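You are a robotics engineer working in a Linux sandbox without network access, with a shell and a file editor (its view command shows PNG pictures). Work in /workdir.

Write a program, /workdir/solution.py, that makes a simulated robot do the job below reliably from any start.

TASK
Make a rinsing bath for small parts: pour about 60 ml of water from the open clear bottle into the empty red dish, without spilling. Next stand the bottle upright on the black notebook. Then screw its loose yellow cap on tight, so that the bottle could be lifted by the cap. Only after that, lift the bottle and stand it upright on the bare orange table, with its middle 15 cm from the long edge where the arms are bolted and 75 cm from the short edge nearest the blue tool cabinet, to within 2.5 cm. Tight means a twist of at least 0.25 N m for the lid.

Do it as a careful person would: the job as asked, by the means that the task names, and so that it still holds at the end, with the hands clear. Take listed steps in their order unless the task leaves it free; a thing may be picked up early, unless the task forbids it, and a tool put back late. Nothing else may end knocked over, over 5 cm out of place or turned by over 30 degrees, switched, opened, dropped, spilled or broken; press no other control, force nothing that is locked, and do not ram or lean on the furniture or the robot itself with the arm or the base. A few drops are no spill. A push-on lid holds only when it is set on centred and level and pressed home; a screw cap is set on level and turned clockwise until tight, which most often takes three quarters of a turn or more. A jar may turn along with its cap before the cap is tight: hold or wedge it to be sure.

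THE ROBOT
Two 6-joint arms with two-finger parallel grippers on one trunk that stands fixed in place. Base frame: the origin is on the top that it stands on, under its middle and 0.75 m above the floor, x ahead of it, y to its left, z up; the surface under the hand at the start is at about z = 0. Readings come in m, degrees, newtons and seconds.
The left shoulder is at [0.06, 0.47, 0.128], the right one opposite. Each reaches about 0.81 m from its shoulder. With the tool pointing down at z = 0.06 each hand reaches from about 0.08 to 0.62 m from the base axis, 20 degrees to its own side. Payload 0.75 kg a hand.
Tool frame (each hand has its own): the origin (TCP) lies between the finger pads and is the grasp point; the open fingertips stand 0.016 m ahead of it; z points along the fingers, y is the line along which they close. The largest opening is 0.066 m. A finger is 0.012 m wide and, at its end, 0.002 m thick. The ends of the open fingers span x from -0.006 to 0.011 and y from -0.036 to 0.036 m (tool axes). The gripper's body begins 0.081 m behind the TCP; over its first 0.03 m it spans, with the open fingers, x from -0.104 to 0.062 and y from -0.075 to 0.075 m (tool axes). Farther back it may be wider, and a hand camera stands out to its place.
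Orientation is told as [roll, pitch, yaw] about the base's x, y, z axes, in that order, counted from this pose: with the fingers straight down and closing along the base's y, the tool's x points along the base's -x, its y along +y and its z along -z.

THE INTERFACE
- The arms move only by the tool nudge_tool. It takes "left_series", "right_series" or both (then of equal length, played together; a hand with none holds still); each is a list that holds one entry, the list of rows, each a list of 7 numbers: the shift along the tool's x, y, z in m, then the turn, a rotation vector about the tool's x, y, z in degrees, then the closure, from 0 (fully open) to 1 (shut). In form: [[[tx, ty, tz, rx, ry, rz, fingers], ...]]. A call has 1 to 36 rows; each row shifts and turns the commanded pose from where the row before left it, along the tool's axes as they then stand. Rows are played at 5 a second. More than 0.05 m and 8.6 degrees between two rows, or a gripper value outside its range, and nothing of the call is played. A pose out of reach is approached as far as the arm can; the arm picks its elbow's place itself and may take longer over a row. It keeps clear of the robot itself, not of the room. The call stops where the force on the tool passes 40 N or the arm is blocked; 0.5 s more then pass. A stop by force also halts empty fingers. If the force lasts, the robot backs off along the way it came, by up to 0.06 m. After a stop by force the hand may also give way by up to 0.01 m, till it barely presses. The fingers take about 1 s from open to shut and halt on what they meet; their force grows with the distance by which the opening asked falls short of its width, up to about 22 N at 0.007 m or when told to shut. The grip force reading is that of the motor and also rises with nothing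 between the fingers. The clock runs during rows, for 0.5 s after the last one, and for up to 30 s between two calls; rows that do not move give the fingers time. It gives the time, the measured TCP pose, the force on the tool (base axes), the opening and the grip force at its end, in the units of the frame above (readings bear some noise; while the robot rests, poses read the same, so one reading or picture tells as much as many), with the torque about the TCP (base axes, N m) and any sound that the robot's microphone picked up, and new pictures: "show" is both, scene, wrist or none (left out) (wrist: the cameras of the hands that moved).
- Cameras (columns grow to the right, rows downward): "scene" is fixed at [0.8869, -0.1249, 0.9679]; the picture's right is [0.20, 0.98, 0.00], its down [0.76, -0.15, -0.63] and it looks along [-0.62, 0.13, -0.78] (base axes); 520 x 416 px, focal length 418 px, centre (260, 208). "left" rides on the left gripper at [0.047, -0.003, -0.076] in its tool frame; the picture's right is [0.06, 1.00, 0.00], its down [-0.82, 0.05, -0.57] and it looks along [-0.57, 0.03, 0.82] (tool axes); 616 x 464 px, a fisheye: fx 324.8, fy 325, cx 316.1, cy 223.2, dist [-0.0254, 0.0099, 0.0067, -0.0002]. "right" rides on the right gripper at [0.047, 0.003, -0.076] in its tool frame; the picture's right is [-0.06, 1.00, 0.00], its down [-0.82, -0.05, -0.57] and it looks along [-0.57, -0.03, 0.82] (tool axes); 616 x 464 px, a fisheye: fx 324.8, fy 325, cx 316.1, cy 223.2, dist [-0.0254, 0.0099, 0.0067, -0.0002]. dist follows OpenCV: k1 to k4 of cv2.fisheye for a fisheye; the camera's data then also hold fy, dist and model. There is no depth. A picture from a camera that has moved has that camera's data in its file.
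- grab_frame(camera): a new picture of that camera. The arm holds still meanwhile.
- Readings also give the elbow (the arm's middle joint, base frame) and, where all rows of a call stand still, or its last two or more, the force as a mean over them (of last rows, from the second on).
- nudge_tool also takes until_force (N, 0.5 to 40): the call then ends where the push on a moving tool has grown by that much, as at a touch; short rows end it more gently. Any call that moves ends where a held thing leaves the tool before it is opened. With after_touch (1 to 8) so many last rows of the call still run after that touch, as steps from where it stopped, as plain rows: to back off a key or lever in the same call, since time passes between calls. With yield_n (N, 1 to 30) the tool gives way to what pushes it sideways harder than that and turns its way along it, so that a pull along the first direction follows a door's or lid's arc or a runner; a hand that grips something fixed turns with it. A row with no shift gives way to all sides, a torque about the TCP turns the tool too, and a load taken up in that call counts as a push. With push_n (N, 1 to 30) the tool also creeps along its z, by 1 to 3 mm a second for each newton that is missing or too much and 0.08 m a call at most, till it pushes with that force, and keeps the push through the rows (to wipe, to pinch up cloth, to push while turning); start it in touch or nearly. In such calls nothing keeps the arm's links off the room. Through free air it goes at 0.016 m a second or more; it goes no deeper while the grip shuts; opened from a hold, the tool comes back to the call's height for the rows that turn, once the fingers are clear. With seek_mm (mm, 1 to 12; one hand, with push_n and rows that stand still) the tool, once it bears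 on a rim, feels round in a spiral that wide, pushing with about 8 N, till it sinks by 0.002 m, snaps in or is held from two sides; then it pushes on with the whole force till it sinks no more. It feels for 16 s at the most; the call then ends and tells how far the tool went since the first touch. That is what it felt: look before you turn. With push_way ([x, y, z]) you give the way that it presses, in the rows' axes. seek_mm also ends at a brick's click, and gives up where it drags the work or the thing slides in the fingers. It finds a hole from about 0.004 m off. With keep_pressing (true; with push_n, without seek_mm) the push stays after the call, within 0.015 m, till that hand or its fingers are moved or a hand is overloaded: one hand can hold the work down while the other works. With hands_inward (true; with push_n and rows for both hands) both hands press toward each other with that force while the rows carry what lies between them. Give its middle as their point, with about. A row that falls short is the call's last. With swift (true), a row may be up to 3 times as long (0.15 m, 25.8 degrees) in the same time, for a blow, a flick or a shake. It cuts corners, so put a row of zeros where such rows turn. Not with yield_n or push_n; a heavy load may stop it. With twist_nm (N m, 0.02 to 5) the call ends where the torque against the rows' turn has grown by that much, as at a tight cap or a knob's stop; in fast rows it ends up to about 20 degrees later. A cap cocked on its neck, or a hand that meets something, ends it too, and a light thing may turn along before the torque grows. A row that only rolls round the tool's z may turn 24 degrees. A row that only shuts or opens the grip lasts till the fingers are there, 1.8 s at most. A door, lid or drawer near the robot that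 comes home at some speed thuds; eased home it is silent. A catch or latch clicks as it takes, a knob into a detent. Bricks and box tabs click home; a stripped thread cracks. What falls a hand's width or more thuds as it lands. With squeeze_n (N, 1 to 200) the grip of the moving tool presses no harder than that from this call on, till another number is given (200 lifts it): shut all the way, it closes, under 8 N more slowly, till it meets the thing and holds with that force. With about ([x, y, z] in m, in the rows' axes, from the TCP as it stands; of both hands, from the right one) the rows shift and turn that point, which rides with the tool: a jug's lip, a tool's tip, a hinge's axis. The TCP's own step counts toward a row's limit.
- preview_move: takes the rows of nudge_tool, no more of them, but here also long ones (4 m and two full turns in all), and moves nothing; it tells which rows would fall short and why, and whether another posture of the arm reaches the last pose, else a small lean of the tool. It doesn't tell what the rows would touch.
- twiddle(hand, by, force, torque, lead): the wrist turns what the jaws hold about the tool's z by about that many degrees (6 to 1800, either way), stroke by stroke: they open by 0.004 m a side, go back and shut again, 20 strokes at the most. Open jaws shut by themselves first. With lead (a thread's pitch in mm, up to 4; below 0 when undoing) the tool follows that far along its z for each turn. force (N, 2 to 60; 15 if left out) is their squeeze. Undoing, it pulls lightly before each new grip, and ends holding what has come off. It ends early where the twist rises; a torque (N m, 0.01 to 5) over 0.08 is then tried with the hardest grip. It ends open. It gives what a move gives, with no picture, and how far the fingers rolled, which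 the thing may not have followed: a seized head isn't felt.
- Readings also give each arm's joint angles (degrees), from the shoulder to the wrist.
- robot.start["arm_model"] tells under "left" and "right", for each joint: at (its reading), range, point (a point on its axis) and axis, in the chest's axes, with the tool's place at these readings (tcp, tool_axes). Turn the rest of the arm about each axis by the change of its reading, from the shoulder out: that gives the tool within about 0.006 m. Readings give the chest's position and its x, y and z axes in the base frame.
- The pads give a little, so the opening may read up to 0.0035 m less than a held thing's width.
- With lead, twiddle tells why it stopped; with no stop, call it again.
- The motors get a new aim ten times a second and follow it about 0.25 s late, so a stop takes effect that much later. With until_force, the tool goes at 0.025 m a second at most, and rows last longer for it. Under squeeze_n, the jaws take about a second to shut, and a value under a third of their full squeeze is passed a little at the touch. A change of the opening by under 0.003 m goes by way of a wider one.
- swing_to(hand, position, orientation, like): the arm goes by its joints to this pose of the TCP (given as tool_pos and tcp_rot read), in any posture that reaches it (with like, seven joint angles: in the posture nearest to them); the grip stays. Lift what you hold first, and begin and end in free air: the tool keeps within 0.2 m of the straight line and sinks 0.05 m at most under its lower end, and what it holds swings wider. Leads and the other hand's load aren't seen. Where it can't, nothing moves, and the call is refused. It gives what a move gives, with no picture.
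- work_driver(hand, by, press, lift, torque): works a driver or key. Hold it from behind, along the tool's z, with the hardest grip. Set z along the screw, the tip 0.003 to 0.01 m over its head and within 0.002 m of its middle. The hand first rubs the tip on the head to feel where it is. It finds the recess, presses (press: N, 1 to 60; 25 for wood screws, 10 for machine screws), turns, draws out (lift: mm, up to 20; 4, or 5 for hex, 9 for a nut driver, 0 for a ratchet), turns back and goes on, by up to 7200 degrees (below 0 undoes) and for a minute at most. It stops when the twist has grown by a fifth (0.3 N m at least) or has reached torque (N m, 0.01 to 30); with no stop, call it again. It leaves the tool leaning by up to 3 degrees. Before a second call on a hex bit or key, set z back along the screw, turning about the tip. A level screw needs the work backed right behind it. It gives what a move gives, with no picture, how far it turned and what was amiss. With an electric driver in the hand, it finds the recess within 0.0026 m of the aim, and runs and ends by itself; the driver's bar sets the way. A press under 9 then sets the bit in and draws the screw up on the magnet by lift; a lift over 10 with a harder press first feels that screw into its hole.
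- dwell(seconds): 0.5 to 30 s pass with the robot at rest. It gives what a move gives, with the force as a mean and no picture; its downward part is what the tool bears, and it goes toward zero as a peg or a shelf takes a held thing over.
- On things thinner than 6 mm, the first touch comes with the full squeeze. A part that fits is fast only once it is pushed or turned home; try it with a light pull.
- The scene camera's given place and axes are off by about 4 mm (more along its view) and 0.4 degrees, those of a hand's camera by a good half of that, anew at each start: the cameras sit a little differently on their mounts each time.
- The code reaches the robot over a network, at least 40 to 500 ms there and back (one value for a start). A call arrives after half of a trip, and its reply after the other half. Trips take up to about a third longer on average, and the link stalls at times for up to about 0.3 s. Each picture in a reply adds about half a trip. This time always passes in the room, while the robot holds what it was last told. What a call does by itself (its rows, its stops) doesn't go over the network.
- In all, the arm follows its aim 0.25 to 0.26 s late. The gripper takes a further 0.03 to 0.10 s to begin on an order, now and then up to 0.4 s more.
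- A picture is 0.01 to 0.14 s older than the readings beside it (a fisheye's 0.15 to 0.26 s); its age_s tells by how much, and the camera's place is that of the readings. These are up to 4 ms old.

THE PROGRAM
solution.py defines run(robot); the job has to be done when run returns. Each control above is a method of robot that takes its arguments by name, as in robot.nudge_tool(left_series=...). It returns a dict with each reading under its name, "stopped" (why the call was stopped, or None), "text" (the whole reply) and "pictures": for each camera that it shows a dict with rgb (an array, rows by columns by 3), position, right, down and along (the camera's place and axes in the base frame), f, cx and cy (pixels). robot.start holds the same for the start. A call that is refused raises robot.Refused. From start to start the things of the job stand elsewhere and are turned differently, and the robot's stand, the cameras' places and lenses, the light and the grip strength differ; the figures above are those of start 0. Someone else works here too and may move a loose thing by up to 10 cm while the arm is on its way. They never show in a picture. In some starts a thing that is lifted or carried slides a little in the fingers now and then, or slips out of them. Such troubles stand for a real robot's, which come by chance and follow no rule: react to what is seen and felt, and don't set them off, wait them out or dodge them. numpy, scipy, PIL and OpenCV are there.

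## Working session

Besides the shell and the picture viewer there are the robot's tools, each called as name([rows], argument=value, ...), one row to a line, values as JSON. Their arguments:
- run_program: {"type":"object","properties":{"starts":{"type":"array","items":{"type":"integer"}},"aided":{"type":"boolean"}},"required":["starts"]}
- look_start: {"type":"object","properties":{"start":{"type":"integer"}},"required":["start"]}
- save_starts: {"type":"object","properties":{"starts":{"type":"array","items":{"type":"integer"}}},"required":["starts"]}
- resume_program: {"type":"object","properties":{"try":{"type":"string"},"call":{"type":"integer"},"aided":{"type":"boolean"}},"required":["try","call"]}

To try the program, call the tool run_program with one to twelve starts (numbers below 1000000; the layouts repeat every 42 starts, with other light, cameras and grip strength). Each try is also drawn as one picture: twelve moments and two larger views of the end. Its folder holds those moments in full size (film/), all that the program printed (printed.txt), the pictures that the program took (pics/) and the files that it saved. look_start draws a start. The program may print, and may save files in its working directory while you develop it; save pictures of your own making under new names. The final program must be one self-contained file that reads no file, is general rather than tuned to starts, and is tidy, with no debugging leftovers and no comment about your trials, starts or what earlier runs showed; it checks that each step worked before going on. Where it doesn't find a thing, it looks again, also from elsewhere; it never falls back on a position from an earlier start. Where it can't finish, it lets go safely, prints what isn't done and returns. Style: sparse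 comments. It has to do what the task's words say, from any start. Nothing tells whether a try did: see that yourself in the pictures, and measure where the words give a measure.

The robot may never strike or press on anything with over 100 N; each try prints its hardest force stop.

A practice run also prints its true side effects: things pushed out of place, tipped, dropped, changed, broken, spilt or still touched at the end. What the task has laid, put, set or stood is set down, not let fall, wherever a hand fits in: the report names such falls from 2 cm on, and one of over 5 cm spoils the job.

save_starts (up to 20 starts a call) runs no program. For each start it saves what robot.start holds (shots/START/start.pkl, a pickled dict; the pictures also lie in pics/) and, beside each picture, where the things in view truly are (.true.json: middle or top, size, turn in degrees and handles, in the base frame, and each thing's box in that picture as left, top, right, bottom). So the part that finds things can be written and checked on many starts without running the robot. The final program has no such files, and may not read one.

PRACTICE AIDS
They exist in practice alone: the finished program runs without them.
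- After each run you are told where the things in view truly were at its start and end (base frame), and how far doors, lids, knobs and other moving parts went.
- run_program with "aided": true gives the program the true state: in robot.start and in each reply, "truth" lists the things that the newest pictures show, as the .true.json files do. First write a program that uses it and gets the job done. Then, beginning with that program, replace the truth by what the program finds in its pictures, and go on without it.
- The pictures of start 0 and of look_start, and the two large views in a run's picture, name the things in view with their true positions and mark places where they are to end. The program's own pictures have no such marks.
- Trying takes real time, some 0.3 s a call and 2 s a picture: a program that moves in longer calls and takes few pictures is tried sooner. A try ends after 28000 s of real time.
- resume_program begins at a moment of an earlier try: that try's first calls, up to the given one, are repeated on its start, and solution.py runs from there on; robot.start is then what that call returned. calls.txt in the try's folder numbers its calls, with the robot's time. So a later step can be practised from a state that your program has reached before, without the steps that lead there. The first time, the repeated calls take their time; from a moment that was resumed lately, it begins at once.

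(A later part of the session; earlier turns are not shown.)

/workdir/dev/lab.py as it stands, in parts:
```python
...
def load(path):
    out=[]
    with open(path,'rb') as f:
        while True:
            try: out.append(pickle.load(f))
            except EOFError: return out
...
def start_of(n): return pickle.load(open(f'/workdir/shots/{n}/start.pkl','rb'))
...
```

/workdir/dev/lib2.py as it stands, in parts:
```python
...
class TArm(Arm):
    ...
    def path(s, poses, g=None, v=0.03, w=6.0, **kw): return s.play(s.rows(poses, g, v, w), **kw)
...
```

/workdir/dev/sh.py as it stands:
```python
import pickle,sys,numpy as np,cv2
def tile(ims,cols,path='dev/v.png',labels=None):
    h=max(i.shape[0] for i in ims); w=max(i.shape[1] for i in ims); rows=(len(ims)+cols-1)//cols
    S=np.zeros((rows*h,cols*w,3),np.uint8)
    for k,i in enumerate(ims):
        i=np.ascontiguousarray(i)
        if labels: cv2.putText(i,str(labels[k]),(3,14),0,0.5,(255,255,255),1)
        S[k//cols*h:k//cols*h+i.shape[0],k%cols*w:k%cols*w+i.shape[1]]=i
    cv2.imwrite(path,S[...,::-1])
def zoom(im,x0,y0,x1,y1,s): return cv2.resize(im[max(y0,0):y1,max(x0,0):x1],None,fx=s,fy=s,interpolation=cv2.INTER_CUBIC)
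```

```bash
cd /workdir; cat src/c_view.py src/d_find.py src/e_calib.py; cat dev/build.py dev/ed.py dev/tw.py dev/pics.py
```

```text
# ---------------------------------------------------------------- pictures

OPEN_FINGERS = np.array([[(0, 232), (218, 140), (228, 200), (160, 464), (0, 464)],
                         [(616, 222), (400, 134), (394, 196), (462, 464), (616, 464)]])
HALF_SHUT_FINGERS = np.array([[(0, 255), (255, 148), (264, 195), (235, 464), (0, 464)],
                              [(616, 245), (365, 143), (358, 192), (388, 464), (616, 464)]])


class View:
    """A hand camera's picture, with the camera's place c and axes R."""

    def __init__(self, picture, c, R, width=OPEN):
        self.img = picture['rgb'].astype(np.float32)
        self.c, self.R = c, R
        self.f = np.array([picture['f'], picture['fy']])
        self.middle = np.array([picture['cx'], picture['cy']])
        self.dist = np.r_[picture['dist'][::-1], 1.0]
        self.clear = np.zeros(self.img.shape[:2], np.float32)
        self.clear[3:-3, 3:-3] = 1
        cv2.fillPoly(self.clear, np.int32(HALF_SHUT_FINGERS + (OPEN_FINGERS - HALF_SHUT_FINGERS) * (2 * width / OPEN - 1)), 0)

    def hide(self, points):
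        """Leave out what lies behind a convex thing."""
        cv2.fillConvexPoly(self.clear, cv2.convexHull(np.int32(self.project(points))), 0)
        return self

    def project(self, points):
        X = (points - self.c) @ self.R
        r = np.hypot(X[..., 0], X[..., 1]) + 1e-12
        t = np.arctan2(r, X[..., 2])
        return X[..., :2] * (t * np.polyval(self.dist, np.minimum(t * t, 2)) / r)[..., None] * self.f + self.middle

    def scale(self, point):
        """Pixels per metre at a point."""
        return self.f[0] / norm(point - self.c)

    def red(self):
        r, g, b = cv2.split(self.img + 6)
        return np.minimum(r - g, r - 2 * g + b) / (r + g + b)

    def yellow(self):
        r, g, b = cv2.split(self.img + 8)
        return np.clip((np.minimum(g, 1.1 * r) * 2 - r - b) / (r + g + b), -0.05, 1)

    def grey(self):
        r, _, b = cv2.split(blur(self.img, 1) + 5)
        return -np.abs(np.log(b / r) + 0.05)


def sample(img, uv):
    points = np.float32(uv).reshape(-1, 2)
    padded = np.vstack([points, np.zeros((-len(points) % 1000, 2), np.float32)]).reshape(-1, 1000, 2)
    values = cv2.remap(img, padded, None, cv2.INTER_LINEAR, borderMode=cv2.BORDER_REPLICATE)
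    return values.reshape(-1, *img.shape[2:])[:len(points)].reshape(uv.shape[:-1] + img.shape[2:])


def blur(img, sigma):
    return cv2.GaussianBlur(img, (0, 0), sigma)


def silhouette(view, centre, points, n=72):
    """Points along the outline of a convex thing, as offsets from its centre."""
    rays = centre + points - view.c
    axes = np.linalg.svd((centre - view.c)[None])[2]
    plane = rays @ axes[1:].T / (rays @ axes[0])[:, None]
    hull = cv2.convexHull(np.float32(plane * 1000), returnPoints=False)[:, 0]
    hull = np.r_[hull, hull[0]]
    length = np.r_[0, np.cumsum(norm(np.diff(plane[hull], axis=0)))]
    at = (np.arange(n) + 0.5) / n * length[-1]
    return np.stack([np.interp(at, length, points[hull, k]) for k in range(3)], 1)


def outward(uv):
    normal = (np.roll(uv, -1, 0) - np.roll(uv, 1, 0))[:, ::-1] * [1, -1]
    normal /= norm(normal)[:, None] + 1e-9
    return normal * np.sign(((uv - uv.mean(0)) * normal).sum())


def summit(t, score):
    """Place and height of each row's highest peak."""
    i = np.clip(np.argmax(score, 1), 1, len(t) - 2)
    a, b, c = (score[np.arange(len(score)), i + k] for k in (-1, 0, 1))
    shift = np.clip(0.5 * (a - c) / np.minimum(a - 2 * b + c, -1e-9), -1, 1)
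    return t[i] + (t[1] - t[0]) * shift, b * ((b >= a) & (b >= c))


def trace(view, feature, uv, reach, ridge):
    """Where a feature falls off (or peaks) across a closed curve of the picture."""
    normal = outward(uv)
    t = np.arange(-reach, reach + 0.1, 0.5)
    lines = uv[:, None] + t[:, None] * normal[:, None]
    along = (normal[:, ::-1] * [1, -1])[:, None]
    profile = sum(sample(feature, lines + k * along) for k in (-1, 0, 1)) / 3
    score = gaussian_filter1d(profile, 1.6, axis=1, order=0 if ridge else 1, mode='nearest')
    shift, strength = summit(t, score if ridge else -2 * score)
    return uv + shift[:, None] * normal, normal, strength, sample(view.clear, lines).min(1) > 0.5


def placed(pose, points):
    return pose[:3] + points @ turn(pose[3:]).T


def fit_curve(view, feature, curve, pose, free, reach, least, ridge=False, use=None):
    """Refine the free parts of a pose so that a curve lies on the picture's edges.

    Gives the pose, the share of the curve in sight, and the share of that which fits."""
    pose, free = np.array(pose, float), list(free)
    for reach in (reach, (reach + 3) / 2, 3.5, 3):
        points = curve(pose) if callable(curve) else curve
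        found, normal, strength, seen = trace(view, feature, view.project(placed(pose, points)), reach, ridge)
        if use is not None:
            seen &= use(placed(pose, points))
        good = seen & (strength > least)
        if good.sum() < 12:
            return pose, seen.mean(), 0.0

        def miss(x):
            trial = pose.copy()
            trial[free] = x
            return ((view.project(placed(trial, points)) - found) * normal).sum(1)[good]

        pose[free] = robust_fit(miss, pose[free], reach / 5)
    return pose, seen.mean(), (np.abs(miss(pose[free])) < 1.2).sum() / seen.sum()


def search(view, feature, centres, inside, outside=None):
    """The centre at which a feature is highest on some points, against others round them."""
    def mean(points):
        uv = view.project(centres[:, None] + points)
        clear = sample(view.clear, uv)
        return (sample(feature, uv) * clear).sum(1) / (clear.sum(1) + 1e-6), clear.mean(1)

    score, clear = mean(inside)
    if outside is not None:
        around, clear_around = mean(outside)
        score, clear = score - around, np.minimum(clear, clear_around + 0.1)
    score = np.where(clear > 0.55, score * np.minimum(clear + 0.2, 1), -1)
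    best = np.argmax(score)
    return centres[best], score[best]


# ---------------------------------------------------------------- finding things

DISH_RADIUS, DISH_TOP = 0.064, 0.041
CAP_RADIUS, CAP_HEIGHT = 0.0157, 0.013
RING_RADIUS, BAR_LENGTH, RING_HEIGHT, BOTTLE_HEIGHT = 0.015, 0.0312, 0.2035, 0.213
LABEL_MIDDLE, LABEL_HALF, SHOULDER_HEIGHT = 0.09, 0.03, 0.135
BOOK_HALF, BOOK_TOP, BOOK_THICK = np.array([0.0525, 0.074]), 0.019, 0.011
CAP = np.vstack([circle(r, z) for r, z in ((0.0157, 0), (0.0157, 0.0113), (0.0152, 0.0125), (0.014, 0.013))])


def fit_dish(view, pose, free=range(5), reach=12):
    pose, seen, fits = fit_curve(view, view.img[..., 0] - view.img[..., 1], circle(DISH_RADIUS), pose, free, reach, 3)
    note('    dish', pose, round(seen, 2), round(fits, 2))  #D
    return pose if seen > 0.55 and fits > 0.7 else None


def find_dish(view, near, half, rise=0.0):
    """Pose of the dish's rim."""
    centres = grid(near, [half, half, rise], 0.006)
    inside = np.vstack([circle(0.055, n=16), circle(0.03, n=6)])
    centre, score = search(view, blur(np.clip(view.red(), 0, 0.3), 2), centres, inside, circle(0.078, 0.004, 16))
    note('    dish search', centre, round(score, 2))  #D
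    if score < 0.1:
        return None
    centre, _ = search(view, blur(view.img[..., 0] - view.img[..., 1], 1.5), grid(centre, [0.03, 0.03, rise], 0.003),
                       circle(DISH_RADIUS - 0.004, n=24), circle(DISH_RADIUS + 0.005, n=24))
    return fit_dish(view, np.r_[centre, 0, 0, 0], reach=8)


def water_in(view, rim):
    """Millilitres in the dish, from where the water's edge stands on its far wall."""
    angles = np.radians(bearing(rim[:3] - view.c) + np.linspace(-50, 50, 101))[:, None]
    z = np.arange(-0.0308, -0.008, 0.0002)
    radius = 0.0625 + 0.26 * z
    wall = np.stack([radius * np.cos(angles), radius * np.sin(angles), z + 0 * angles], -1)
    rise = gaussian_filter1d(np.median(sample(view.red(), view.project(placed(rim, wall))), 0), 4, order=1)
    level, strength = summit(z, rise[None])
    note('    water', np.round(level * 1000, 2), np.round(strength * 1000, 2))  #D
    return (level[0] + 0.0311) * 1e4 if strength[0] > 0.0037 else 0.0


def fit_cap(view, centre, free=range(3), reach=8):
    pose, seen, fits = fit_curve(view, view.yellow(), lambda pose: silhouette(view, pose[:3], CAP),
                                 np.r_[centre, 0, 0, 0], free, reach, 0.006)
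    note('    cap', pose[:3], round(seen, 2), round(fits, 2))  #D
    return pose[:3] if seen > 0.6 and fits > 0.65 else None


def fit_cap_top(view, centre):
    """The cap on the bottle, by the upper part of its outline."""
    pose, seen, fits = fit_curve(view, view.yellow(), lambda pose: silhouette(view, pose[:3], CAP),
                                 np.r_[centre, 0, 0, 0], (0, 1), 10, 0.006, use=lambda p: p[:, 2] > centre[2] + 0.002)
    note('    cap top', pose[:3], round(seen, 2), round(fits, 2))  #D
    return pose[:3] if seen > 0.3 and fits > 0.45 else None


def find_cap(view, near, half):
    """Middle of the cap's underside, on the table or on the bottle."""
    inside = np.vstack([circle(0.012, 0.011, 10), circle(0.005, 0.011, 3)])
    yellow, (r, g, b) = view.yellow(), cv2.split(view.img)
    table = np.median(np.r_[0.04, yellow[(r > 1.15 * g) & (g > 1.3 * b) & (r < 1.6 * g) & (view.clear > 0)]])
    centre, score = search(view, blur(np.clip(yellow - table, 0, 0.1), 1), grid(near, [half, half, 0], 0.003), inside,
                           circle(0.026, 0.007, 12))
    note('    cap search', centre, round(score, 2))  #D
    if score < 0.04:
        return None
    return fit_cap_top(view, centre) if near[2] > 0.1 else fit_cap(view, centre, (0, 1))


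def ring_band(view, centre):
    """How much yellower each pixel is than its surroundings, for bands as thin as the ring."""
    size = 2 * int(0.004 * view.scale(centre) + 1.5) + 1
    return cv2.morphologyEx(blur(view.yellow(), max(0.8, size / 12)), cv2.MORPH_TOPHAT,
                            cv2.getStructuringElement(cv2.MORPH_ELLIPSE, (size, size)))


def near_side(view, centre, points):
    """Which points of the ring are not behind the neck."""
    return (points - centre) @ (view.c - centre) > -0.3 * RING_RADIUS * norm(view.c - centre)


def fit_ring(view, centre, free=range(3), reach=8):
    pose, seen, fits = fit_curve(view, ring_band(view, centre), circle(RING_RADIUS), np.r_[centre, 0, 0, 0], free,
                                 reach, 0.025, True, lambda points: near_side(view, centre, points))
    note('    ring', pose[:3], round(seen, 2), round(fits, 2))  #D
    return pose[:3] if seen > 0.2 and fits > 0.6 else None


def find_ring(view, near, half, rise=0.0, free=(0, 1)):
    """Middle of the yellow ring on the bottle's neck."""
    band = np.minimum(ring_band(view, near), 0.1)
    centre, score = search(view, band, grid(near, [half, half, rise], 0.002), circle(RING_RADIUS, n=20),
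                           circle(RING_RADIUS + 0.006, n=12))
    note('    ring search', centre, round(score, 3))  #D
    return fit_ring(view, centre, free, 5) if score > 0.025 else None


def find_bar(view, near, thick):
    """Middle of the ring or the cap from about its own height, where it shows as a bar."""
    r, g, b = cv2.split(view.img)
    side, step = way(bearing(near - view.c) + 90), 0.00025
    across, up, rows = np.arange(-0.04, 0.04, step), np.arange(-0.016 - thick, 0.016 + thick, step), int(thick / step)
    gold = sample(np.minimum(r, 1.3 * g) - b, view.project(near + across[:, None] * side + up[:, None, None] * UP))
    bar = cv2.morphologyEx(blur(gold, 2), cv2.MORPH_TOPHAT, np.ones((rows + 33, 1)))
    row, column = np.unravel_index(np.argmax(cv2.blur(bar, (110, rows + 1))), bar.shape)
    slope = gaussian_filter1d(bar[max(row - rows // 2 - 2, 0):row + rows // 2 + 3].mean(0), 3, order=1)
    ends, strength = summit(across, np.array([slope * (across < across[column] - 0.008),
                                              -slope * (across > across[column] + 0.008)]))
    found = view.c + (near + ends.mean() * side + up[row] * UP - view.c) * BAR_LENGTH / (ends[1] - ends[0])
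    note('    bar', found, (found - near) @ Rz(bearing(near - view.c)) * 1000, strength.round(1))  #D
    return found if strength.min() > 2 and norm(found - near) < 0.025 else None


class Label:
    """Follows the print on a held bottle's label, to tell how the bottle sits in the fingers.

    A hold is the grip's height on the bottle, how far the bottle's axis is ahead of it, and the tool's pitch to it."""
    HEIGHTS, ANGLES = np.arange(-0.085, 0.065, 0.0005), np.radians(np.arange(118, 243, 2))

    def __init__(self, view, p, R, hold):
        rows = np.flatnonzero(np.abs(self.HEIGHTS + hold[0] - LABEL_MIDDLE) < LABEL_HALF)
        self.print = self.unroll(view, p, R, *hold[1:])[rows, 6:-6]
        self.foot = hold[0] + self.HEIGHTS[rows[0]]

    def unroll(self, view, p, R, depth, pitch):
        x, y, z = np.broadcast_arrays(0.031 * np.cos(self.ANGLES) + depth, 0.031 * np.sin(self.ANGLES), self.HEIGHTS[:, None])
        uv = view.project(p + np.stack([x, y, z], -1) @ tool_axes(0, pitch) @ R.T)
        strip = np.log(sample(view.img, uv)[..., 0] + 10)
        return np.float32(np.tanh((blur(strip, 1.2) - blur(strip, 4)) / 0.15) * (uv[..., 1] > 2))

    def hold(self, view, p, R):
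        def match(depth, pitch):
            likeness = cv2.matchTemplate(self.unroll(view, p, R, depth, pitch), self.print, cv2.TM_CCORR).max(1)
            return likeness.max() / (self.print ** 2).sum(), self.foot - self.HEIGHTS[np.argmax(likeness)], depth, pitch

        best = 0, 0, 0.0, 35.0
        for depth_step, pitch_step, n in ((0.003, 5.0, 7), (0.001, 1.0, 5)):
            best = max(match(best[2] + i * depth_step, best[3] + j * pitch_step)
                       for i in range(-4, 5) for j in range(-n, n + 1))
        note('    hold', round(best[0], 2), 'height', round(best[1] * 1000, 1), 'depth', round(best[2] * 1000, 1), 'pitch', best[3])  #D
        return best[1:] if best[0] > 0.4 else None


def rectangle(half, z=0.0, n=6):
    corners = np.array([(1, 1), (-1, 1), (-1, -1), (1, -1), (1, 1)]) * half
    at = np.arange(4 * n) / n
    return np.stack([np.interp(at, range(5), corners[:, 0]), np.interp(at, range(5), corners[:, 1]), 0 * at + z], 1)


def fit_book(view, pose):
    box = np.vstack([rectangle(BOOK_HALF, z, 1) for z in (0, -BOOK_THICK)])

    def outline(pose):
        R = turn(pose[3:])
        return silhouette(view, pose[:3], box @ R.T) @ R

    pose, seen, fits = fit_curve(view, view.grey(), outline, pose, (0, 1, 5), 12, 0.03)
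    note('    book', pose, round(seen, 2), round(fits, 2))  #D
    return pose if seen > 0.5 and fits > 0.4 else None


def find_book(view, near, half, turns=range(0, 180, 12), least=0.2):
    """Pose of the notebook's cover."""
    grey = blur(np.clip(view.grey(), -0.5, -0.2), 2)
    inside = np.vstack([rectangle(BOOK_HALF - 0.01, n=4), rectangle(BOOK_HALF / 2, n=1)])
    outside, centres = rectangle(BOOK_HALF + 0.018, n=4), grid(near, [half, half, 0], 0.008)
    (centre, score), yaw = max(((search(view, grey, centres, inside @ Rz(a).T, outside @ Rz(a).T), a) for a in turns),
                               key=lambda found: found[0][1])
    note('    book search', centre, yaw, round(score, 2))  #D
    return fit_book(view, np.r_[centre, 0, 0, yaw]) if score > least else None


def find_table_edge(view, near, facing):
    """A point on the edge that faces a bearing, and its normal. The top is yellower than the floor."""
    r, g, b = cv2.split(blur(view.img, 1) + 4)
    orange = cv2.erode(np.float32((r > 1.1 * g) & (g > 1.25 * b) & (g > 0.5 * np.median(g)) & (view.clear > 0)),
                       np.ones((9, 9)))
    across, along, lines = np.arange(-0.13, 0.13, 0.001), np.arange(-0.12, 0.12, 0.003), []
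    for a in facing + np.arange(-6, 6.1, 0.5):
        uv = view.project(near + along[:, None, None] * way(a + 90) + across[:, None] * way(a))
        fall = -gaussian_filter1d(sample(np.log(g / r), uv), 2.5, axis=1, order=1, mode='nearest')
        score = (np.clip(fall, -0.02, 0.02) * sample(orange, uv)).mean(0)
        lines.append((score.max(), near + way(a) * across[np.argmax(score)], way(a)))
    score, point, normal = max(lines, key=lambda line: line[0])
    note('    edge', round(score, 4), point, round(bearing(normal), 1))  #D
    return (point, normal) if score > 0.003 else None

# ---------------------------------------------------------------- survey

# Each thing's finder, with the middle and half width of the part of the table that is searched for it.
THINGS = {
    'dish': (find_dish, np.array([0.27, -0.35, DISH_TOP]), 0.24),
    'cap': (find_cap, np.array([0.12, -0.28, 0.0]), 0.2),
    'notebook': (find_book, np.array([0.4, -0.32, BOOK_TOP]), 0.22),
    'bottle': (find_ring, np.array([0.08, -0.18, RING_HEIGHT]), 0.2),
}
JOINT_DOUBT = np.array([0.7, 0.7, 4, 4, 4])


def calibrate(arm, shots):
    """Find the joint offsets and camera mount with which all pictures agree. Gives the things' places."""
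    places = {}
    for _ in range(2):
        sightings = []
        for picture, q in shots:
            view = View(picture, *arm.camera(q))
            for name, (find, middle, half) in THINGS.items():
                found = find(view, places[name], 0.12) if name in places else find(view, middle, half)
                if found is not None:
                    sightings.append((name, q, found[:3], (found[:3] - view.c) @ view.R))
        names = sorted({s[0] for s in sightings})
        if len(sightings) < 5:
            raise Failed('too little of the table is to be seen')

        def misfit(x):
            arm.offset, arm.lift = np.r_[0, x[:5] * JOINT_DOUBT], x[5] * 0.003
            arm.mount = (arm.read_mount[0] + x[6:9] * 0.0015, arm.read_mount[1] @ turn(x[9:12] * 0.2))
            places.update({name: np.r_[xy / 100, THINGS[name][1][2]] for name, xy in zip(names, x[12:].reshape(-1, 2))})
            errors = []
            for name, q, _, measured in sightings:
                c, R = arm.camera(q)
                expected = (places[name] - c) @ R
                error = (expected / norm(expected) - measured / norm(measured)) / 0.004
                error = np.r_[error, (name == 'dish') * (norm(expected) / norm(measured) - 1) / 0.006]
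                errors.append(error / (1 + error @ error / 9) ** 0.4)
            return np.concatenate([x[:12]] + errors)

        guess = [np.median([s[2][:2] for s in sightings if s[0] == name], 0) * 100 for name in names]
        r = misfit(least_squares(misfit, np.concatenate([np.zeros(12)] + guess), max_nfev=40).x)  #D
        #R misfit(least_squares(misfit, np.concatenate([np.zeros(12)] + guess), max_nfev=40).x)
        note('calib', arm.offset.round(2), round(arm.lift, 4), r[6:12].round(1), [(s[0][0], round(float(e), 1)) for s, e in zip(sightings, norm(r[12:].reshape(-1, 4)))], places)  #D
    arm.read(arm.reply)
    arm.goal = arm.sent - arm.trim + arm.offset
    return places

import sys,glob,re
files=sorted(glob.glob('/workdir/src/*.py')); extra=[a for a in sys.argv[1:] if a.endswith('.py')]
s=''.join(open(f).read() for f in files+extra)
if 'final' in sys.argv:
    s='\n'.join(re.sub(r'#R ','',l) for l in s.split('\n') if not l.rstrip().endswith('#D'))
    s=re.sub(r'\n{4,}','\n\n\n',s); s=re.sub(r'\n{3,}( +\S)',r'\n\n\1',s); s=re.sub(r'\n\n(# -{20})',r'\n\n\n\1',s); s=re.sub(r'\n{4,}','\n\n\n',s); s=s.rstrip()+'\n'
compile(s,'solution.py','exec'); open('/workdir/solution.py','w').write(s); print(len(s.split('\n')),'lines')
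def sub(f,a,b):
    f='/workdir/'+f; s=open(f).read(); assert s.count(a)>=1,(f,a); open(f,'w').write(s.replace(a,b,1))
import sys,re
for d in sys.argv[1:]:
    print('-----',d); on=False; last=''; out=[]
    for l in open(f'runs/{d}/notes.txt'):
        if l.startswith('== '): on=l.split()[1] in ('screw','tighten')
        if not on: continue
        if l.startswith('  . '):
            m=re.search(r"p \[(.*?)\] e \[(.*?)\].* q \[(.*?)\] F \[(.*?)\] Tz (\S+) w (\S+) \S+ (.*)",l); last=f"p {[round(float(x)*1000,1) for x in m[1].split()]} q6 {m[3].split()[-1]} F [{m[4]}] Tz {m[5]} {m[7][:30]}"
        elif l.startswith('  pic'):
            m=re.findall(r"\('(?:bottle|lid)', \[(.*?)\], (\S+), (\S+)\)",l)
            if len(m)==2: print('   ',last,'| b',m[0][0],m[0][1],m[0][2],'lid z',m[1][0].split()[-1],'rel',round((float(m[1][1])-float(m[0][1])+180)%360-180))
        elif l.startswith(('TWIST','HEIGHT','FAILED','==')): print(l.rstrip())
"""pics.py run_dir(s) -t tag -i idx,idx -s scale -c cols -z x0,y0,x1,y1"""
from lab import *
import argparse
P=argparse.ArgumentParser(); P.add_argument('dirs',nargs='+'); P.add_argument('-t'); P.add_argument('-i'); P.add_argument('-s',type=float,default=0.5); P.add_argument('-c',type=int,default=4); P.add_argument('-z'); P.add_argument('--side'); A=P.parse_args()
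ims=[];lb=[]
for d in A.dirs:
    L=list(enumerate(load(f'runs/{d}/log.pkl')))
    if A.t: L=[e for e in L if e[1]['tag'] in A.t.split(',')]
    if A.side: L=[e for e in L if e[1]['side']==A.side]
    if A.i: L=[L[int(i)] for i in A.i.split(',') if -len(L)<=int(i)<len(L)]
    for i,e in L:
        z=[int(x) for x in A.z.split(',')] if A.z else [0,0,616,464]
        ims.append(zoom(e['pic']['rgb'],*z,A.s)); lb.append(f"{d.split('start')[1]}:{i} {e['tag']}")
tile(ims,A.c,labels=lb)
```

```bash
cd /workdir; ls runs | tail -30; python dev/tw.py 027_start7 | cut -c1-220 | tail -50
```

```text
018_start0
019_start0
020_start0
021_start1
021_start13
021_start20
021_start28
021_start33
021_start37
021_start4
021_start7
022_start0
022_start13
022_start5
023_start0
023_start5
024_start0
024_start1
024_start7
025_start0
025_start13
025_start5
025_start7
026_start7
027_start0
027_start13
027_start5
027_start7
028_start13
029_start13
----- 027_start7
== screw
    p [474.1, -416.9, 245.6] q6 -71.1 F [-3.0, -1.0, 10.7] Tz 0.05  | b 0.466, -0.414, 0.126 0.0 0 lid z 0.231 rel -94
    p [473.7, -415.6, 244.5] q6 18.9 F [-7.4, -1.0, 5.5] Tz 0.07  | b 0.466, -0.413, 0.126 -3.0 1 lid z 0.23 rel 179
    p [474.3, -417.0, 243.8] q6 108.9 F [-4.1, 0.5, 6.7] Tz 0.13  | b 0.466, -0.417, 0.125 -27.0 0 lid z 0.229 rel 113
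    p [473.9, -415.9, 244.0] q6 138.9 F [-10.9, -1.2, 1.1] Tz 0.17  | b 0.465, -0.415, 0.125 -56.0 0 lid z 0.229 rel 112
HEIGHT [-0.6 -0.4  2.7]
== tighten
    p [471.0, -416.3, 295.2] q6 -170. F [2.6, -0.3, 4.4] Tz -0.01  | b 0.465, -0.415, 0.125 -57.0 0 lid z 0.229 rel 112
    p [474.6, -417.3, 258.4] q6 -171. F [-4.3, -1.3, -1.3] Tz 0.03  | b 0.465, -0.415, 0.125 -57.0 0 lid z 0.229 rel 112
    p [473.6, -417.3, 257.8] q6 -170.8 F [-2.3, 0.3, 0.0] Tz -0.03  | b 0.465, -0.415, 0.125 -57.0 0 lid z 0.229 rel 112
    p [475.1, -417.2, 256.8] q6 -155.9 F [15.4, 2.5, 19.3] Tz 0.06  | b 0.466, -0.415, 0.126 -57.0 0 lid z 0.229 rel 112
TWIST 22 0.347
    p [474.8, -416.2, 256.5] q6 -133.2 F [1.6, 0.5, 31.2] Tz 0.36  | b 0.466, -0.414, 0.125 -68.0 0 lid z 0.229 rel 101
    p [475.1, -417.6, 257.5] q6 -132.3 F [-12.9, -0.6, 10.9] Tz -0.02  | b 0.47, -0.41, 0.126 -69.0 3 lid z 0.23 rel 102
```

```bash
cd /workdir; for s in 13 5; do python dev/tw.py 027_start$s | cut -c1-150 | sed -n '/== tighten/,$p' | grep -v "q6 -17" | head -32; done
```

```text
== tighten
    p [432.1, -375.5, 285.3] q6 -167.2 F [9.6, 2.6, 7.5] Tz 0.0  | b 0.449, -0.382, 0.125 -94.0 0 lid z 0.229 rel 179
    p [435.9, -374.9, 254.3] q6 -167.5 F [1.9, -0.7, 4.1] Tz 0.05  | b 0.449, -0.382, 0.125 -94.0 0 lid z 0.229 rel 179
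    p [437.2, -377.0, 247.9] q6 -152.5 F [11.6, 2.0, 19.7] Tz -0.01  | b 0.449, -0.382, 0.125 -94.0 0 lid z 0.229 rel 179
TWIST 22 -0.137
    p [436.4, -377.0, 247.8] q6 -140.5 F [-3.5, -0.9, 0.8] Tz -0.1 stopped in row 7 (right hand): | b 0.449, -0.382, 0.125 -95.0 0 lid z 0.229 rel 167
    p [435.5, -377.3, 259.6] q6 -140.6 F [-12.8, -2.8, -9.5] Tz 0.0  | b 0.449, -0.382, 0.125 -95.0 0 lid z 0.229 rel 167
FAILED the cap is not tight
    p [435.5, -377.3, 259.6] q6 -140.6 F [-12.8, -2.8, -9.5] Tz 0.0  | b 0.449, -0.382, 0.125 -95.0 0 lid z 0.229 rel 167
== tighten
    p [434.7, -375.9, 276.9] q6 -166.9 F [-15.6, -4.2, -11.1] Tz 0.0  | b 0.449, -0.382, 0.125 -95.0 0 lid z 0.229 rel 167
    p [436.5, -375.5, 252.7] q6 -167.8 F [6.4, 2.3, -0.3] Tz 0.03  | b 0.449, -0.382, 0.125 -95.0 0 lid z 0.229 rel 167
    p [435.5, -374.9, 253.4] q6 -167.7 F [2.1, -1.3, -1.8] Tz 0.06  | b 0.449, -0.382, 0.125 -95.0 0 lid z 0.229 rel 167
    p [434.6, -374.5, 248.1] q6 -152.8 F [13.0, 3.2, 15.3] Tz 0.04  | b 0.449, -0.382, 0.125 -95.0 0 lid z 0.229 rel 167
TWIST 22 0.307
    p [433.5, -374.9, 246.7] q6 -130.2 F [5.3, 1.3, 30.9] Tz 0.33  | b 0.448, -0.383, 0.125 -116.0 0 lid z 0.229 rel 166
TWIST 24.0 -0.073
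    p [432.6, -375.0, 247.8] q6 -106.3 F [-2.3, -0.6, 2.7] Tz -0.05 stopped in row 9 (right hand): | b 0.447, -0.383, 0.125 -140.0 0 lid z 0.229 rel 1
    p [431.8, -374.9, 259.6] q6 -106.2 F [-12.9, -3.2, -9.8] Tz -0.01  | b 0.447, -0.383, 0.125 -140.0 0 lid z 0.229 rel 167
FAILED the cap is not tight
    p [431.8, -374.9, 259.6] q6 -106.2 F [-12.9, -3.2, -9.8] Tz -0.01  | b 0.447, -0.383, 0.125 -140.0 0 lid z 0.229 rel 167
== tighten
    p [432.6, -377.3, 277.8] q6 -167.4 F [-14.8, -3.9, -11.7] Tz 0.01  | b 0.447, -0.383, 0.125 -140.0 0 lid z 0.229 rel 167
    p [433.8, -375.5, 251.7] q6 -167.3 F [10.7, 2.9, 4.4] Tz -0.05  | b 0.447, -0.383, 0.125 -140.0 0 lid z 0.229 rel 167
    p [434.6, -377.4, 250.4] q6 -152.6 F [12.3, 2.8, 7.9] Tz 0.01  | b 0.447, -0.383, 0.125 -140.0 0 lid z 0.229 rel 167
TWIST 22 0.187
    p [433.1, -375.0, 247.4] q6 -129.1 F [5.3, 1.7, 23.2] Tz 0.22  | b 0.447, -0.382, 0.125 -157.0 0 lid z 0.229 rel 166
TWIST 28.0 0.207
    p [432.2, -373.0, 247.0] q6 -105.4 F [5.7, 4.3, 29.1] Tz 0.24  | b 0.447, -0.383, 0.125 -163.0 0 lid z 0.229 rel 167
TWIST 34.0 0.237
    p [432.2, -372.6, 247.0] q6 -81.5 F [0.9, 1.8, 31.3] Tz 0.27  | b 0.447, -0.386, 0.126 -168.0 1 lid z 0.229 rel 166
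TWIST 40.0 -0.123
== tighten
    p [462.3, -270.5, 290.9] q6 -169.7 F [5.8, 2.7, 3.2] Tz -0.05  | b 0.464, -0.264, 0.125 157.0 0 lid z 0.229 rel -117
    p [468.7, -269.1, 255.4] q6 -155.6 F [14.7, 6.6, 21.6] Tz -0.01  | b 0.464, -0.264, 0.125 157.0 0 lid z 0.229 rel -117
    p [466.3, -270.8, 270.3] q6 -155.6 F [-6.2, -3.6, -5.7] Tz 0.05  | b 0.464, -0.264, 0.125 157.0 0 lid z 0.229 rel -117
FAILED the cap is not tight
    p [466.3, -270.8, 270.3] q6 -155.6 F [-6.2, -3.6, -5.7] Tz 0.05  | b 0.464, -0.264, 0.125 157.0 0 lid z 0.229 rel -117
== tighten
    p [466.6, -268.8, 260.7] q6 -169.8 F [22.3, 10.3, 10.5] Tz 0.08  | b 0.464, -0.264, 0.125 157.0 0 lid z 0.229 rel -117
    p [465.6, -268.6, 255.4] q6 -155.3 F [18.8, 9.1, 13.1] Tz 0.04  | b 0.464, -0.264, 0.125 157.0 0 lid z 0.229 rel -117
TWIST 22 0.24
    p [465.5, -269.2, 254.7] q6 -132.2 F [-4.3, -3.2, 16.9] Tz 0.25  | b 0.463, -0.265, 0.125 141.0 0 lid z 0.229 rel -124
TWIST 28.0 0.32
    p [465.1, -269.4, 254.5] q6 -108.6 F [4.5, 2.3, 30.0] Tz 0.33  | b 0.462, -0.266, 0.125 120.0 0 lid z 0.229 rel -127
    p [466.3, -268.9, 255.6] q6 -107.4 F [12.5, 6.4, 11.0] Tz 0.03  right hand out of reach, appr | b 0.468, -0.261, 0.127 120.0 4 lid z 0.23 rel -127
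```

```bash
cd /workdir; awk '/== tighten/{c++} c==1' runs/027_start7/notes.txt | grep '^  \. ' | tail -14 | head -11 | cut -c1-200; head -c 600 runs/027_start7/calls.txt; ls runs/027_start7
```

```text
  . 1 r t 564.4 p [ 0.0593 -0.2521  0.0853] e [ 1.3 -0.2 -1.8] [-0.4 -0.  -0.2] q [  33.6    0.5  158.2   68.9   80.8 -159.2] F [3.4, 0.7, 5.4] Tz 0.25 w 0.0591 21.6 
  . 1 r t 565.1 p [ 0.0588 -0.2522  0.0833] e [ 1.7 -0.2 -1.8] [-0.5 -0.1 -0.2] q [  33.7    1.3  158.3   69.1   80.6 -160. ] F [2.9, 2.1, 4.5] Tz 0.23 w 0.0591 21.8 
  . 1 r t 565.9 p [ 0.0589 -0.2525  0.0816] e [ 1.7  0.2 -2.1] [-0.5 -0.1 -0.3] q [  33.6    1.8  158.4   69.1   80.4 -160.6] F [3.0, 2.1, 3.7] Tz 0.15 w 0.0591 21.0 
  . 1 r t 566.7 p [ 0.0593 -0.2523  0.0794] e [ 1.3 -0.1 -1.9] [-0.4 -0.2 -0.2] q [  33.6    2.5  158.4   69.3   80.2 -161.1] F [2.4, -0.4, 4.6] Tz 0.21 w 0.0591 20.8 
  . 1 r t 567.5 p [ 0.0594 -0.2522  0.0773] e [ 1.2 -0.1 -1.8] [-0.4 -0.2 -0.1] q [  33.5    3.2  158.4   69.5   79.9 -161.8] F [1.5, -0.7, 4.4] Tz 0.19 w 0.0591 21.3 
  . 1 r t 568.2 p [ 0.0591 -0.2522  0.0767] e [ 1.5 -0.2 -3.2] [-0.4 -0.3  0. ] q [  33.5    3.5  158.5   69.7   79.8 -162. ] F [0.2, -1.9, 8.8] Tz 0.05 w 0.0594 21.6 
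  . 1 r t 569.0 p [ 0.0587 -0.2516  0.0759] e [ 1.9 -0.7 -4.4] [-0.8 -0.6 -0. ] q [  33.6    4.3  158.5   70.    80.  -162.9] F [1.9, 0.9, 12.5] Tz 0.0 w 0.0594 21.4 
  . 1 r t 569.8 p [ 0.0583 -0.2515  0.0757] e [ 2.3 -0.8 -6.2] [-1.1 -0.6 -0.2] q [  33.7    4.5  158.5   70.1   80.1 -163.4] F [-1.6, 3.4, 16.3] Tz -0.02 w 0.0594 21.3 
  . 1 r t 570.5 p [ 0.0582 -0.2515  0.0757] e [ 2.4 -0.8 -2.2] [-1.2 -0.7 -0.2] q [  33.6    4.6  158.5   70.2   80.1 -163.6] F [2.2, 6.1, -1.1] Tz 0.08 w 0.0594 21.5 
  . 1 r t 571.9 p [ 0.0582 -0.2514  0.0755] e [ 2.4 -0.9 -2. ] [-1.2 -0.6 -0.2] q [  33.7    4.7  158.5   70.2   80.1 -163.8] F [-2.6, -2.1, 6.0] Tz 0.05 w 0.0661 0.0 
  . 8 r t 574.1 p [ 0.0961 -0.2919  0.0879] e [7.6 2.7 5.1] [ 0.8 -1.3  0.1] q [  17.2    2.2  154.7   53.8   87.6 -158.9] F [-4.4, 1.6, -10.9] Tz -0.22 w 0.0661 0.0 
1 4.2 s nudge_tool
2 4.2 s grab_frame
3 9.0 s nudge_tool
4 9.1 s grab_frame
5 10.3 s nudge_tool
6 10.4 s grab_frame
7 14.8 s nudge_tool
8 14.8 s grab_frame
9 17.1 s nudge_tool
10 17.1 s grab_frame
11 20.7 s nudge_tool
12 20.8 s grab_frame
13 23.4 s nudge_tool
14 23.5 s grab_frame
15 24.8 s nudge_tool
16 24.8 s grab_frame
17 31.9 s nudge_tool
18 31.9 s grab_frame
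19 33.5 s nudge_tool
20 33.5 s grab_frame
21 34.8 s nudge_tool
22 40.1 s nudge_tool
23 40.2 s grab_frame
24 45.6 s nudge_tool
25 49.6 s nudge_tool
26 49.7 s grab_frame
27 52.8 s nudge_tool
28 54.4 s nudge_tool
29 55.2 s nudge_tool
30 5calls.txt
film
film.png
log.pkl
notes.txt
pics
printed.txt
solution.py
```

```bash
cd /workdir; for s in 7 5 13 0; do echo start $s; grep -E "cap in hand|SEE CAP|HEIGHT|FAILED|VOLUME|TILT|moved|sighted|END" runs/027_start$s/notes.txt | tr '\n' ';' | sed 's/  */ /g' | cut -c1-1500; echo; done
```

```text
start 7
sighted {'notebook': array([ 0.016, -0.022, 0. , 0. , 0. , -2.921]), 'dish': array([ 0.011, -0.007, -0.002, 1.259, -4.15 , 0. ])};moved dish [-0.003 0.001 0.001 0.14 0.154 0. ];TILT 78.0;VOLUME 0.0;TILT 80.0;VOLUME 0.0;TILT 82.0;VOLUME 0.0;TILT 84.0;VOLUME 0.0;TILT 86.0;VOLUME 30.1;TILT 78.0;VOLUME 30.4;TILT 79.22916301190854;VOLUME 28.7;TILT 80.54649119973185;VOLUME 30.6;TILT 81.76647185832265;VOLUME 33.2;TILT 82.8587747395039;VOLUME 33.4;TILT 83.93839102536445;VOLUME 49.3;TILT 84.22238261848695;VOLUME 59.2;moved notebook [-0.015 0.019 0. 0. 0. -0.755];FAILED the notebook is not where it was seen;sighted {'notebook': array([ 0.027, -0.044, 0. , 0. , 0. , -4.584]), 'dish': array([ 0.011, -0.007, -0.002, 1.259, -4.15 , 0. ])};cap in hand [-0.0004 0.0007 0.0184];SEE CAP [-2.2 0.5 18. ];SEE CAP [-2.7 0.3 18.6];SEE CAP [-2.7 0.3 18.5];SEE CAP [-2.6 0.3 18.6];HEIGHT [-0.2 -0.7 5.3];HEIGHT [-0.6 -0.4 2.7];FAILED the bottle is not where it was seen;END [ 0.0545 -0.2518 0. ] [ 0.0621 -0.2536 0. ];

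start 5
sighted {'notebook': array([-0.017, 0.008, 0. , 0. , 0. , -0.312]), 'dish': array([-0.013, 0.005, -0.007, 0.293, 1.512, 0. ])};moved dish [-0. 0.001 0.001 0.075 -0.085 0. ];TILT 78.0;VOLUME 0.0;TILT 80.0;VOLUME 0.0;TILT 82.0;VOLUME 0.0;TILT 84.0;VOLUME 52.6;TILT 84.12047668695452;VOLUME 65.5;moved notebook [0.001 0. 0. 0. 0. 0.184];cap in hand [-0.0005 -0.0007 0.018 ];cap in hand [-0.0004 -0.0006 0.018 ];SEE CAP [-0.3 -0.8 17.7];SEE CAP [-0.8 -0.8 18.4];SEE CAP [-0.9 -0.9 18.4];SEE CAP [-1. -0.7 18.6];HEIGHT [-0.1 -1.5 6.5];HEIGHT [-2.5 -2.1 3.7];FAILED the cap is not tight;FAILED the bottle is not where it was seen;END [ 0.0616 -0.2578 0. ] [ 0.0528 -0.2507 0. ];

start 13
sighted {'notebook': None, 'dish': array([ 0.029, 0.002, -0.003, 0.813, 2.99 , 0. ])};moved dish [-0.002 0.002 -0.002 0.251 0.055 0. ];TILT 78.0;VOLUME 0.0;TILT 80.0;VOLUME 0.0;TILT 82.0;VOLUME 0.0;TILT 84.0;VOLUME 29.4;TILT 85.28055858165027;VOLUME 56.9;cap in hand [-0. -0.0004 0.0183];SEE CAP [-0.5 -0. 17.6];SEE CAP [-0.9 -0.1 18.2];SEE CAP [-0.9 -0.1 18.2];SEE CAP [-0.9 -0.1 18.2];HEIGHT [-0.4 -0.4 6.4];HEIGHT [-2.3 -1.5 3. ];FAILED the cap is not tight;FAILED the cap is not tight;FAILED the cap is not tight;

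start 0
sighted {'notebook': array([ 0.013, -0.03 , 0. , 0. , 0. , 0.117]), 'dish': array([ 0.003, -0.015, 0.01 , -0.849, 0.408, 0. ])};moved dish [-0. 0. 0.001 -0.075 -0.003 0. ];TILT 78.0;VOLUME 0.0;TILT 80.0;VOLUME 0.0;TILT 82.0;VOLUME 17.3;TILT 83.88278210461141;VOLUME 50.2;TILT 84.12479220628741;VOLUME 70.7;moved notebook [0. 0. 0. 0. 0. 0.389];cap in hand [0.0003 0.001 0.0162];cap in hand [0.0001 0.0008 0.0162];SEE CAP [ 0.3 0.7 15.6];SEE CAP [-0.2 0.7 16.2];SEE CAP [-0.1 0.7 16.1];SEE CAP [-0.2 0.8 16.2];HEIGHT [-0.9 0.8 6.9];HEIGHT [-2.2 -0.9 3.7];FAILED the cap is not tight;sighted {'notebook': array([ 0.013, -0.03 , 0. , 0. , 0. , 0.636]), 'dish': array([ 0.003, -0.015, 0.01 , -0.849, 0.408, 0. ])};moved notebook [0. 0.001 0. 0. 0. 0.155];FAILED the cap is not tight;FAILED the cap is not tight;
```

```bash
cd /workdir; cat dev/lab.py; grep -n -B3 -A1 -E "sighted|moved notebook" runs/027_start7/notes.txt | cut -c1-170 | head -40; python - <<'E'
import sys; sys.path.insert(0,'dev')
from lab import *
ims=[];lb=[]
for d in ('027_start7','027_start13'):
    for i,e in enumerate(load(f'runs/{d}/log.pkl')):
        if e['side']=='left' and e['tag'] in('sight','notebook'): ims.append(zoom(e['pic']['rgb'],0,0,616,464,0.7)); lb.append(f'{d} {i} {e["tag"]}')
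im=cv2.imread('start0/pics/000_scene.png')[...,::-1]; ims.append(cv2.resize(im,ims[0].shape[1::-1])); lb.append('scene')
tile(ims,3,labels=lb)
E
```

```text
import pickle,sys,glob,numpy as np,cv2,time
sys.path.insert(0,'/workdir/dev')
from sh import tile,zoom
exec(''.join(open(f).read() for f in sorted(glob.glob('/workdir/src/*.py'))))
def picR(pic): return Rotation.from_matrix(np.array([pic['right'],pic['down'],pic['along']],float).T).as_matrix()
def rawview(pic,op=True): return View(pic,np.array(pic['position'],float),picR(pic))
def oldview(e,op=True):
    pic=e['pic']; d=e['d']; p=np.array(d['right_tool_pos']); R=Rotation.from_euler('xyz',d['right_tcp_rot'],degrees=True).as_matrix()@np.diag([-1.,1,-1])
    return View(pic,e['p']+e['R']@(R.T@(np.array(pic['position'])-p)),e['R']@R.T@picR(pic),d['right_width'])
def draw(v,curves,s=3,pad=15):
    uv=np.vstack([v.project(c) for c in curves]); x0,y0=np.maximum(uv.min(0).astype(int)-pad,0); x1,y1=uv.max(0).astype(int)+pad
    im=zoom(v.img.astype(np.uint8),x0,y0,x1,y1,s)
    for k,c in enumerate(curves):
        for p in (v.project(c)-[x0,y0]+0.5)*s-0.5: cv2.circle(im,(int(round(p[0])),int(round(p[1]))),1,[(0,255,0),(0,255,255),(255,255,255),(255,0,255)][k%4],-1)
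    return im
def load(path):
    out=[]
    with open(path,'rb') as f:
        while True:
            try: out.append(pickle.load(f))
            except EOFError: return out
def note(*a):
    if VERB: print(*a)
VERB=False
import lab as _lab
def verbose(v=True):
    global VERB; VERB=v
class Fake:
    def __init__(s,start): s.start=start
def start_of(n): return pickle.load(open(f'/workdir/shots/{n}/start.pkl','rb'))
def logview(e): return View(e['pic'],*e['cam'],e.get('width',0.066))
def truth_of(L): return {t['name']:t for e in L for t in (e['truth'] or [])}
134-    book [  0.4931  -0.4397   0.019    0.       0.     125.1693] 0.94 0.9
135-    dish search [ 0.2711 -0.4238  0.0425] 0.24
136-    dish [ 0.2758 -0.4364  0.0407  0.264  -4.2175  0.    ] 1.0 1.0
137:sighted {'notebook': array([ 0.016, -0.022,  0.   ,  0.   ,  0.   , -2.921]), 'dish': array([ 0.011, -0.007, -0.002,  1.259, -4.15 ,  0.   ])}
138-  . 24 l t 45.6 p [0.2995 0.469  0.3258] e [1.2 1.3 0.1] [-0.  -0.2  0.4] q [ -0.2 -19.3  90.9   0.  109.    0.3] F [-3.9, -0.6, -3.8] Tz 0.05 w 0.0661 0.0 
--
311-  . 1 r t 252.6 p [ 0.4738 -0.4236  0.1418] e [-0.3  1.2  0.2] [0.1 0.  0.3] q [ -16.9    4.4  128.9   89.7   57.9 -127.4] F [1.6, -2.4, 3.2] Tz 0.36 w 0.0594 20.2 
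312-  pic 45 left ('bottle', [0.471, -0.415, 0.164], 2.0, 0) ('lid', [0.08, -0.3, 0.007], -90.0, 0)
313-    book [  0.4781  -0.4204   0.019    0.       0.     124.4147] 0.93 0.69
314:moved notebook [-0.015  0.019  0.     0.     0.    -0.755]
315-FAILED the notebook is not where it was seen
--
358-  pic 51 left ('bottle', [0.08, -0.102, 0.107], 80.0, 0) ('lid', [0.08, -0.3, 0.007], -90.0, 0)
359-    book search [ 0.4918 -0.4527  0.019 ] 128.95949815552228 0.26
360-    book [  0.5024  -0.4565   0.019    0.       0.     124.3753] 1.0 0.82
361:sighted {'notebook': array([ 0.027, -0.044,  0.   ,  0.   ,  0.   , -4.584]), 'dish': array([ 0.011, -0.007, -0.002,  1.259, -4.15 ,  0.   ])}
362-  . 24 l t 308.8 p [0.2983 0.4677 0.3275] e [ 2.4  2.6 -1.6] [-0.  -0.   0.4] q [ -0.6 -19.6  90.8  -0.  109.2  -0.1] F [-6.6, -0.8, -6.7] Tz -0.04 w 0.0661 0.0 
```

View /workdir/dev/v.png

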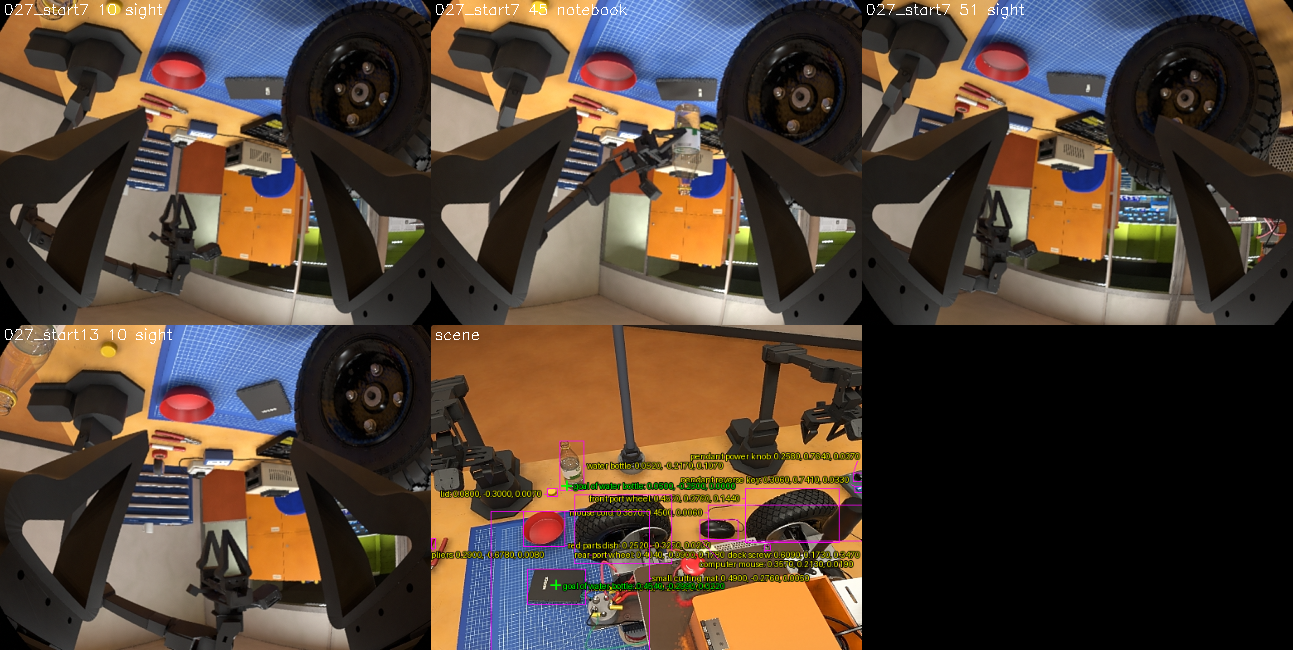

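```bash
cd /workdir; python - <<'E'
import sys,json; sys.path.insert(0,'dev')
from lab import *
ims=[];lb=[]
for n in range(0,42,2):
    s=start_of(n); p=s['pictures']['scene']
    ims.append(zoom(p['rgb'],0,120,330,416,0.62)); lb.append(f'{n}')
    if n<12: print(n,p['position'],p['f'],p.get('dist'))
tile(ims,7,labels=lb)
E
```

```text
0 [ 0.8869 -0.1249  0.9679] 418.3 None
2 [-0.0095 -0.2275  1.2133] 571.5 None
4 [ 0.0451 -0.1873  1.5368] 571.5 None
6 [ 0.1202 -0.1091  1.2956] 498.9 None
8 [ 0.0723 -0.2618  1.1341] 571.5 None
10 [ 0.1061 -0.2154  1.542 ] 571.5 None
```

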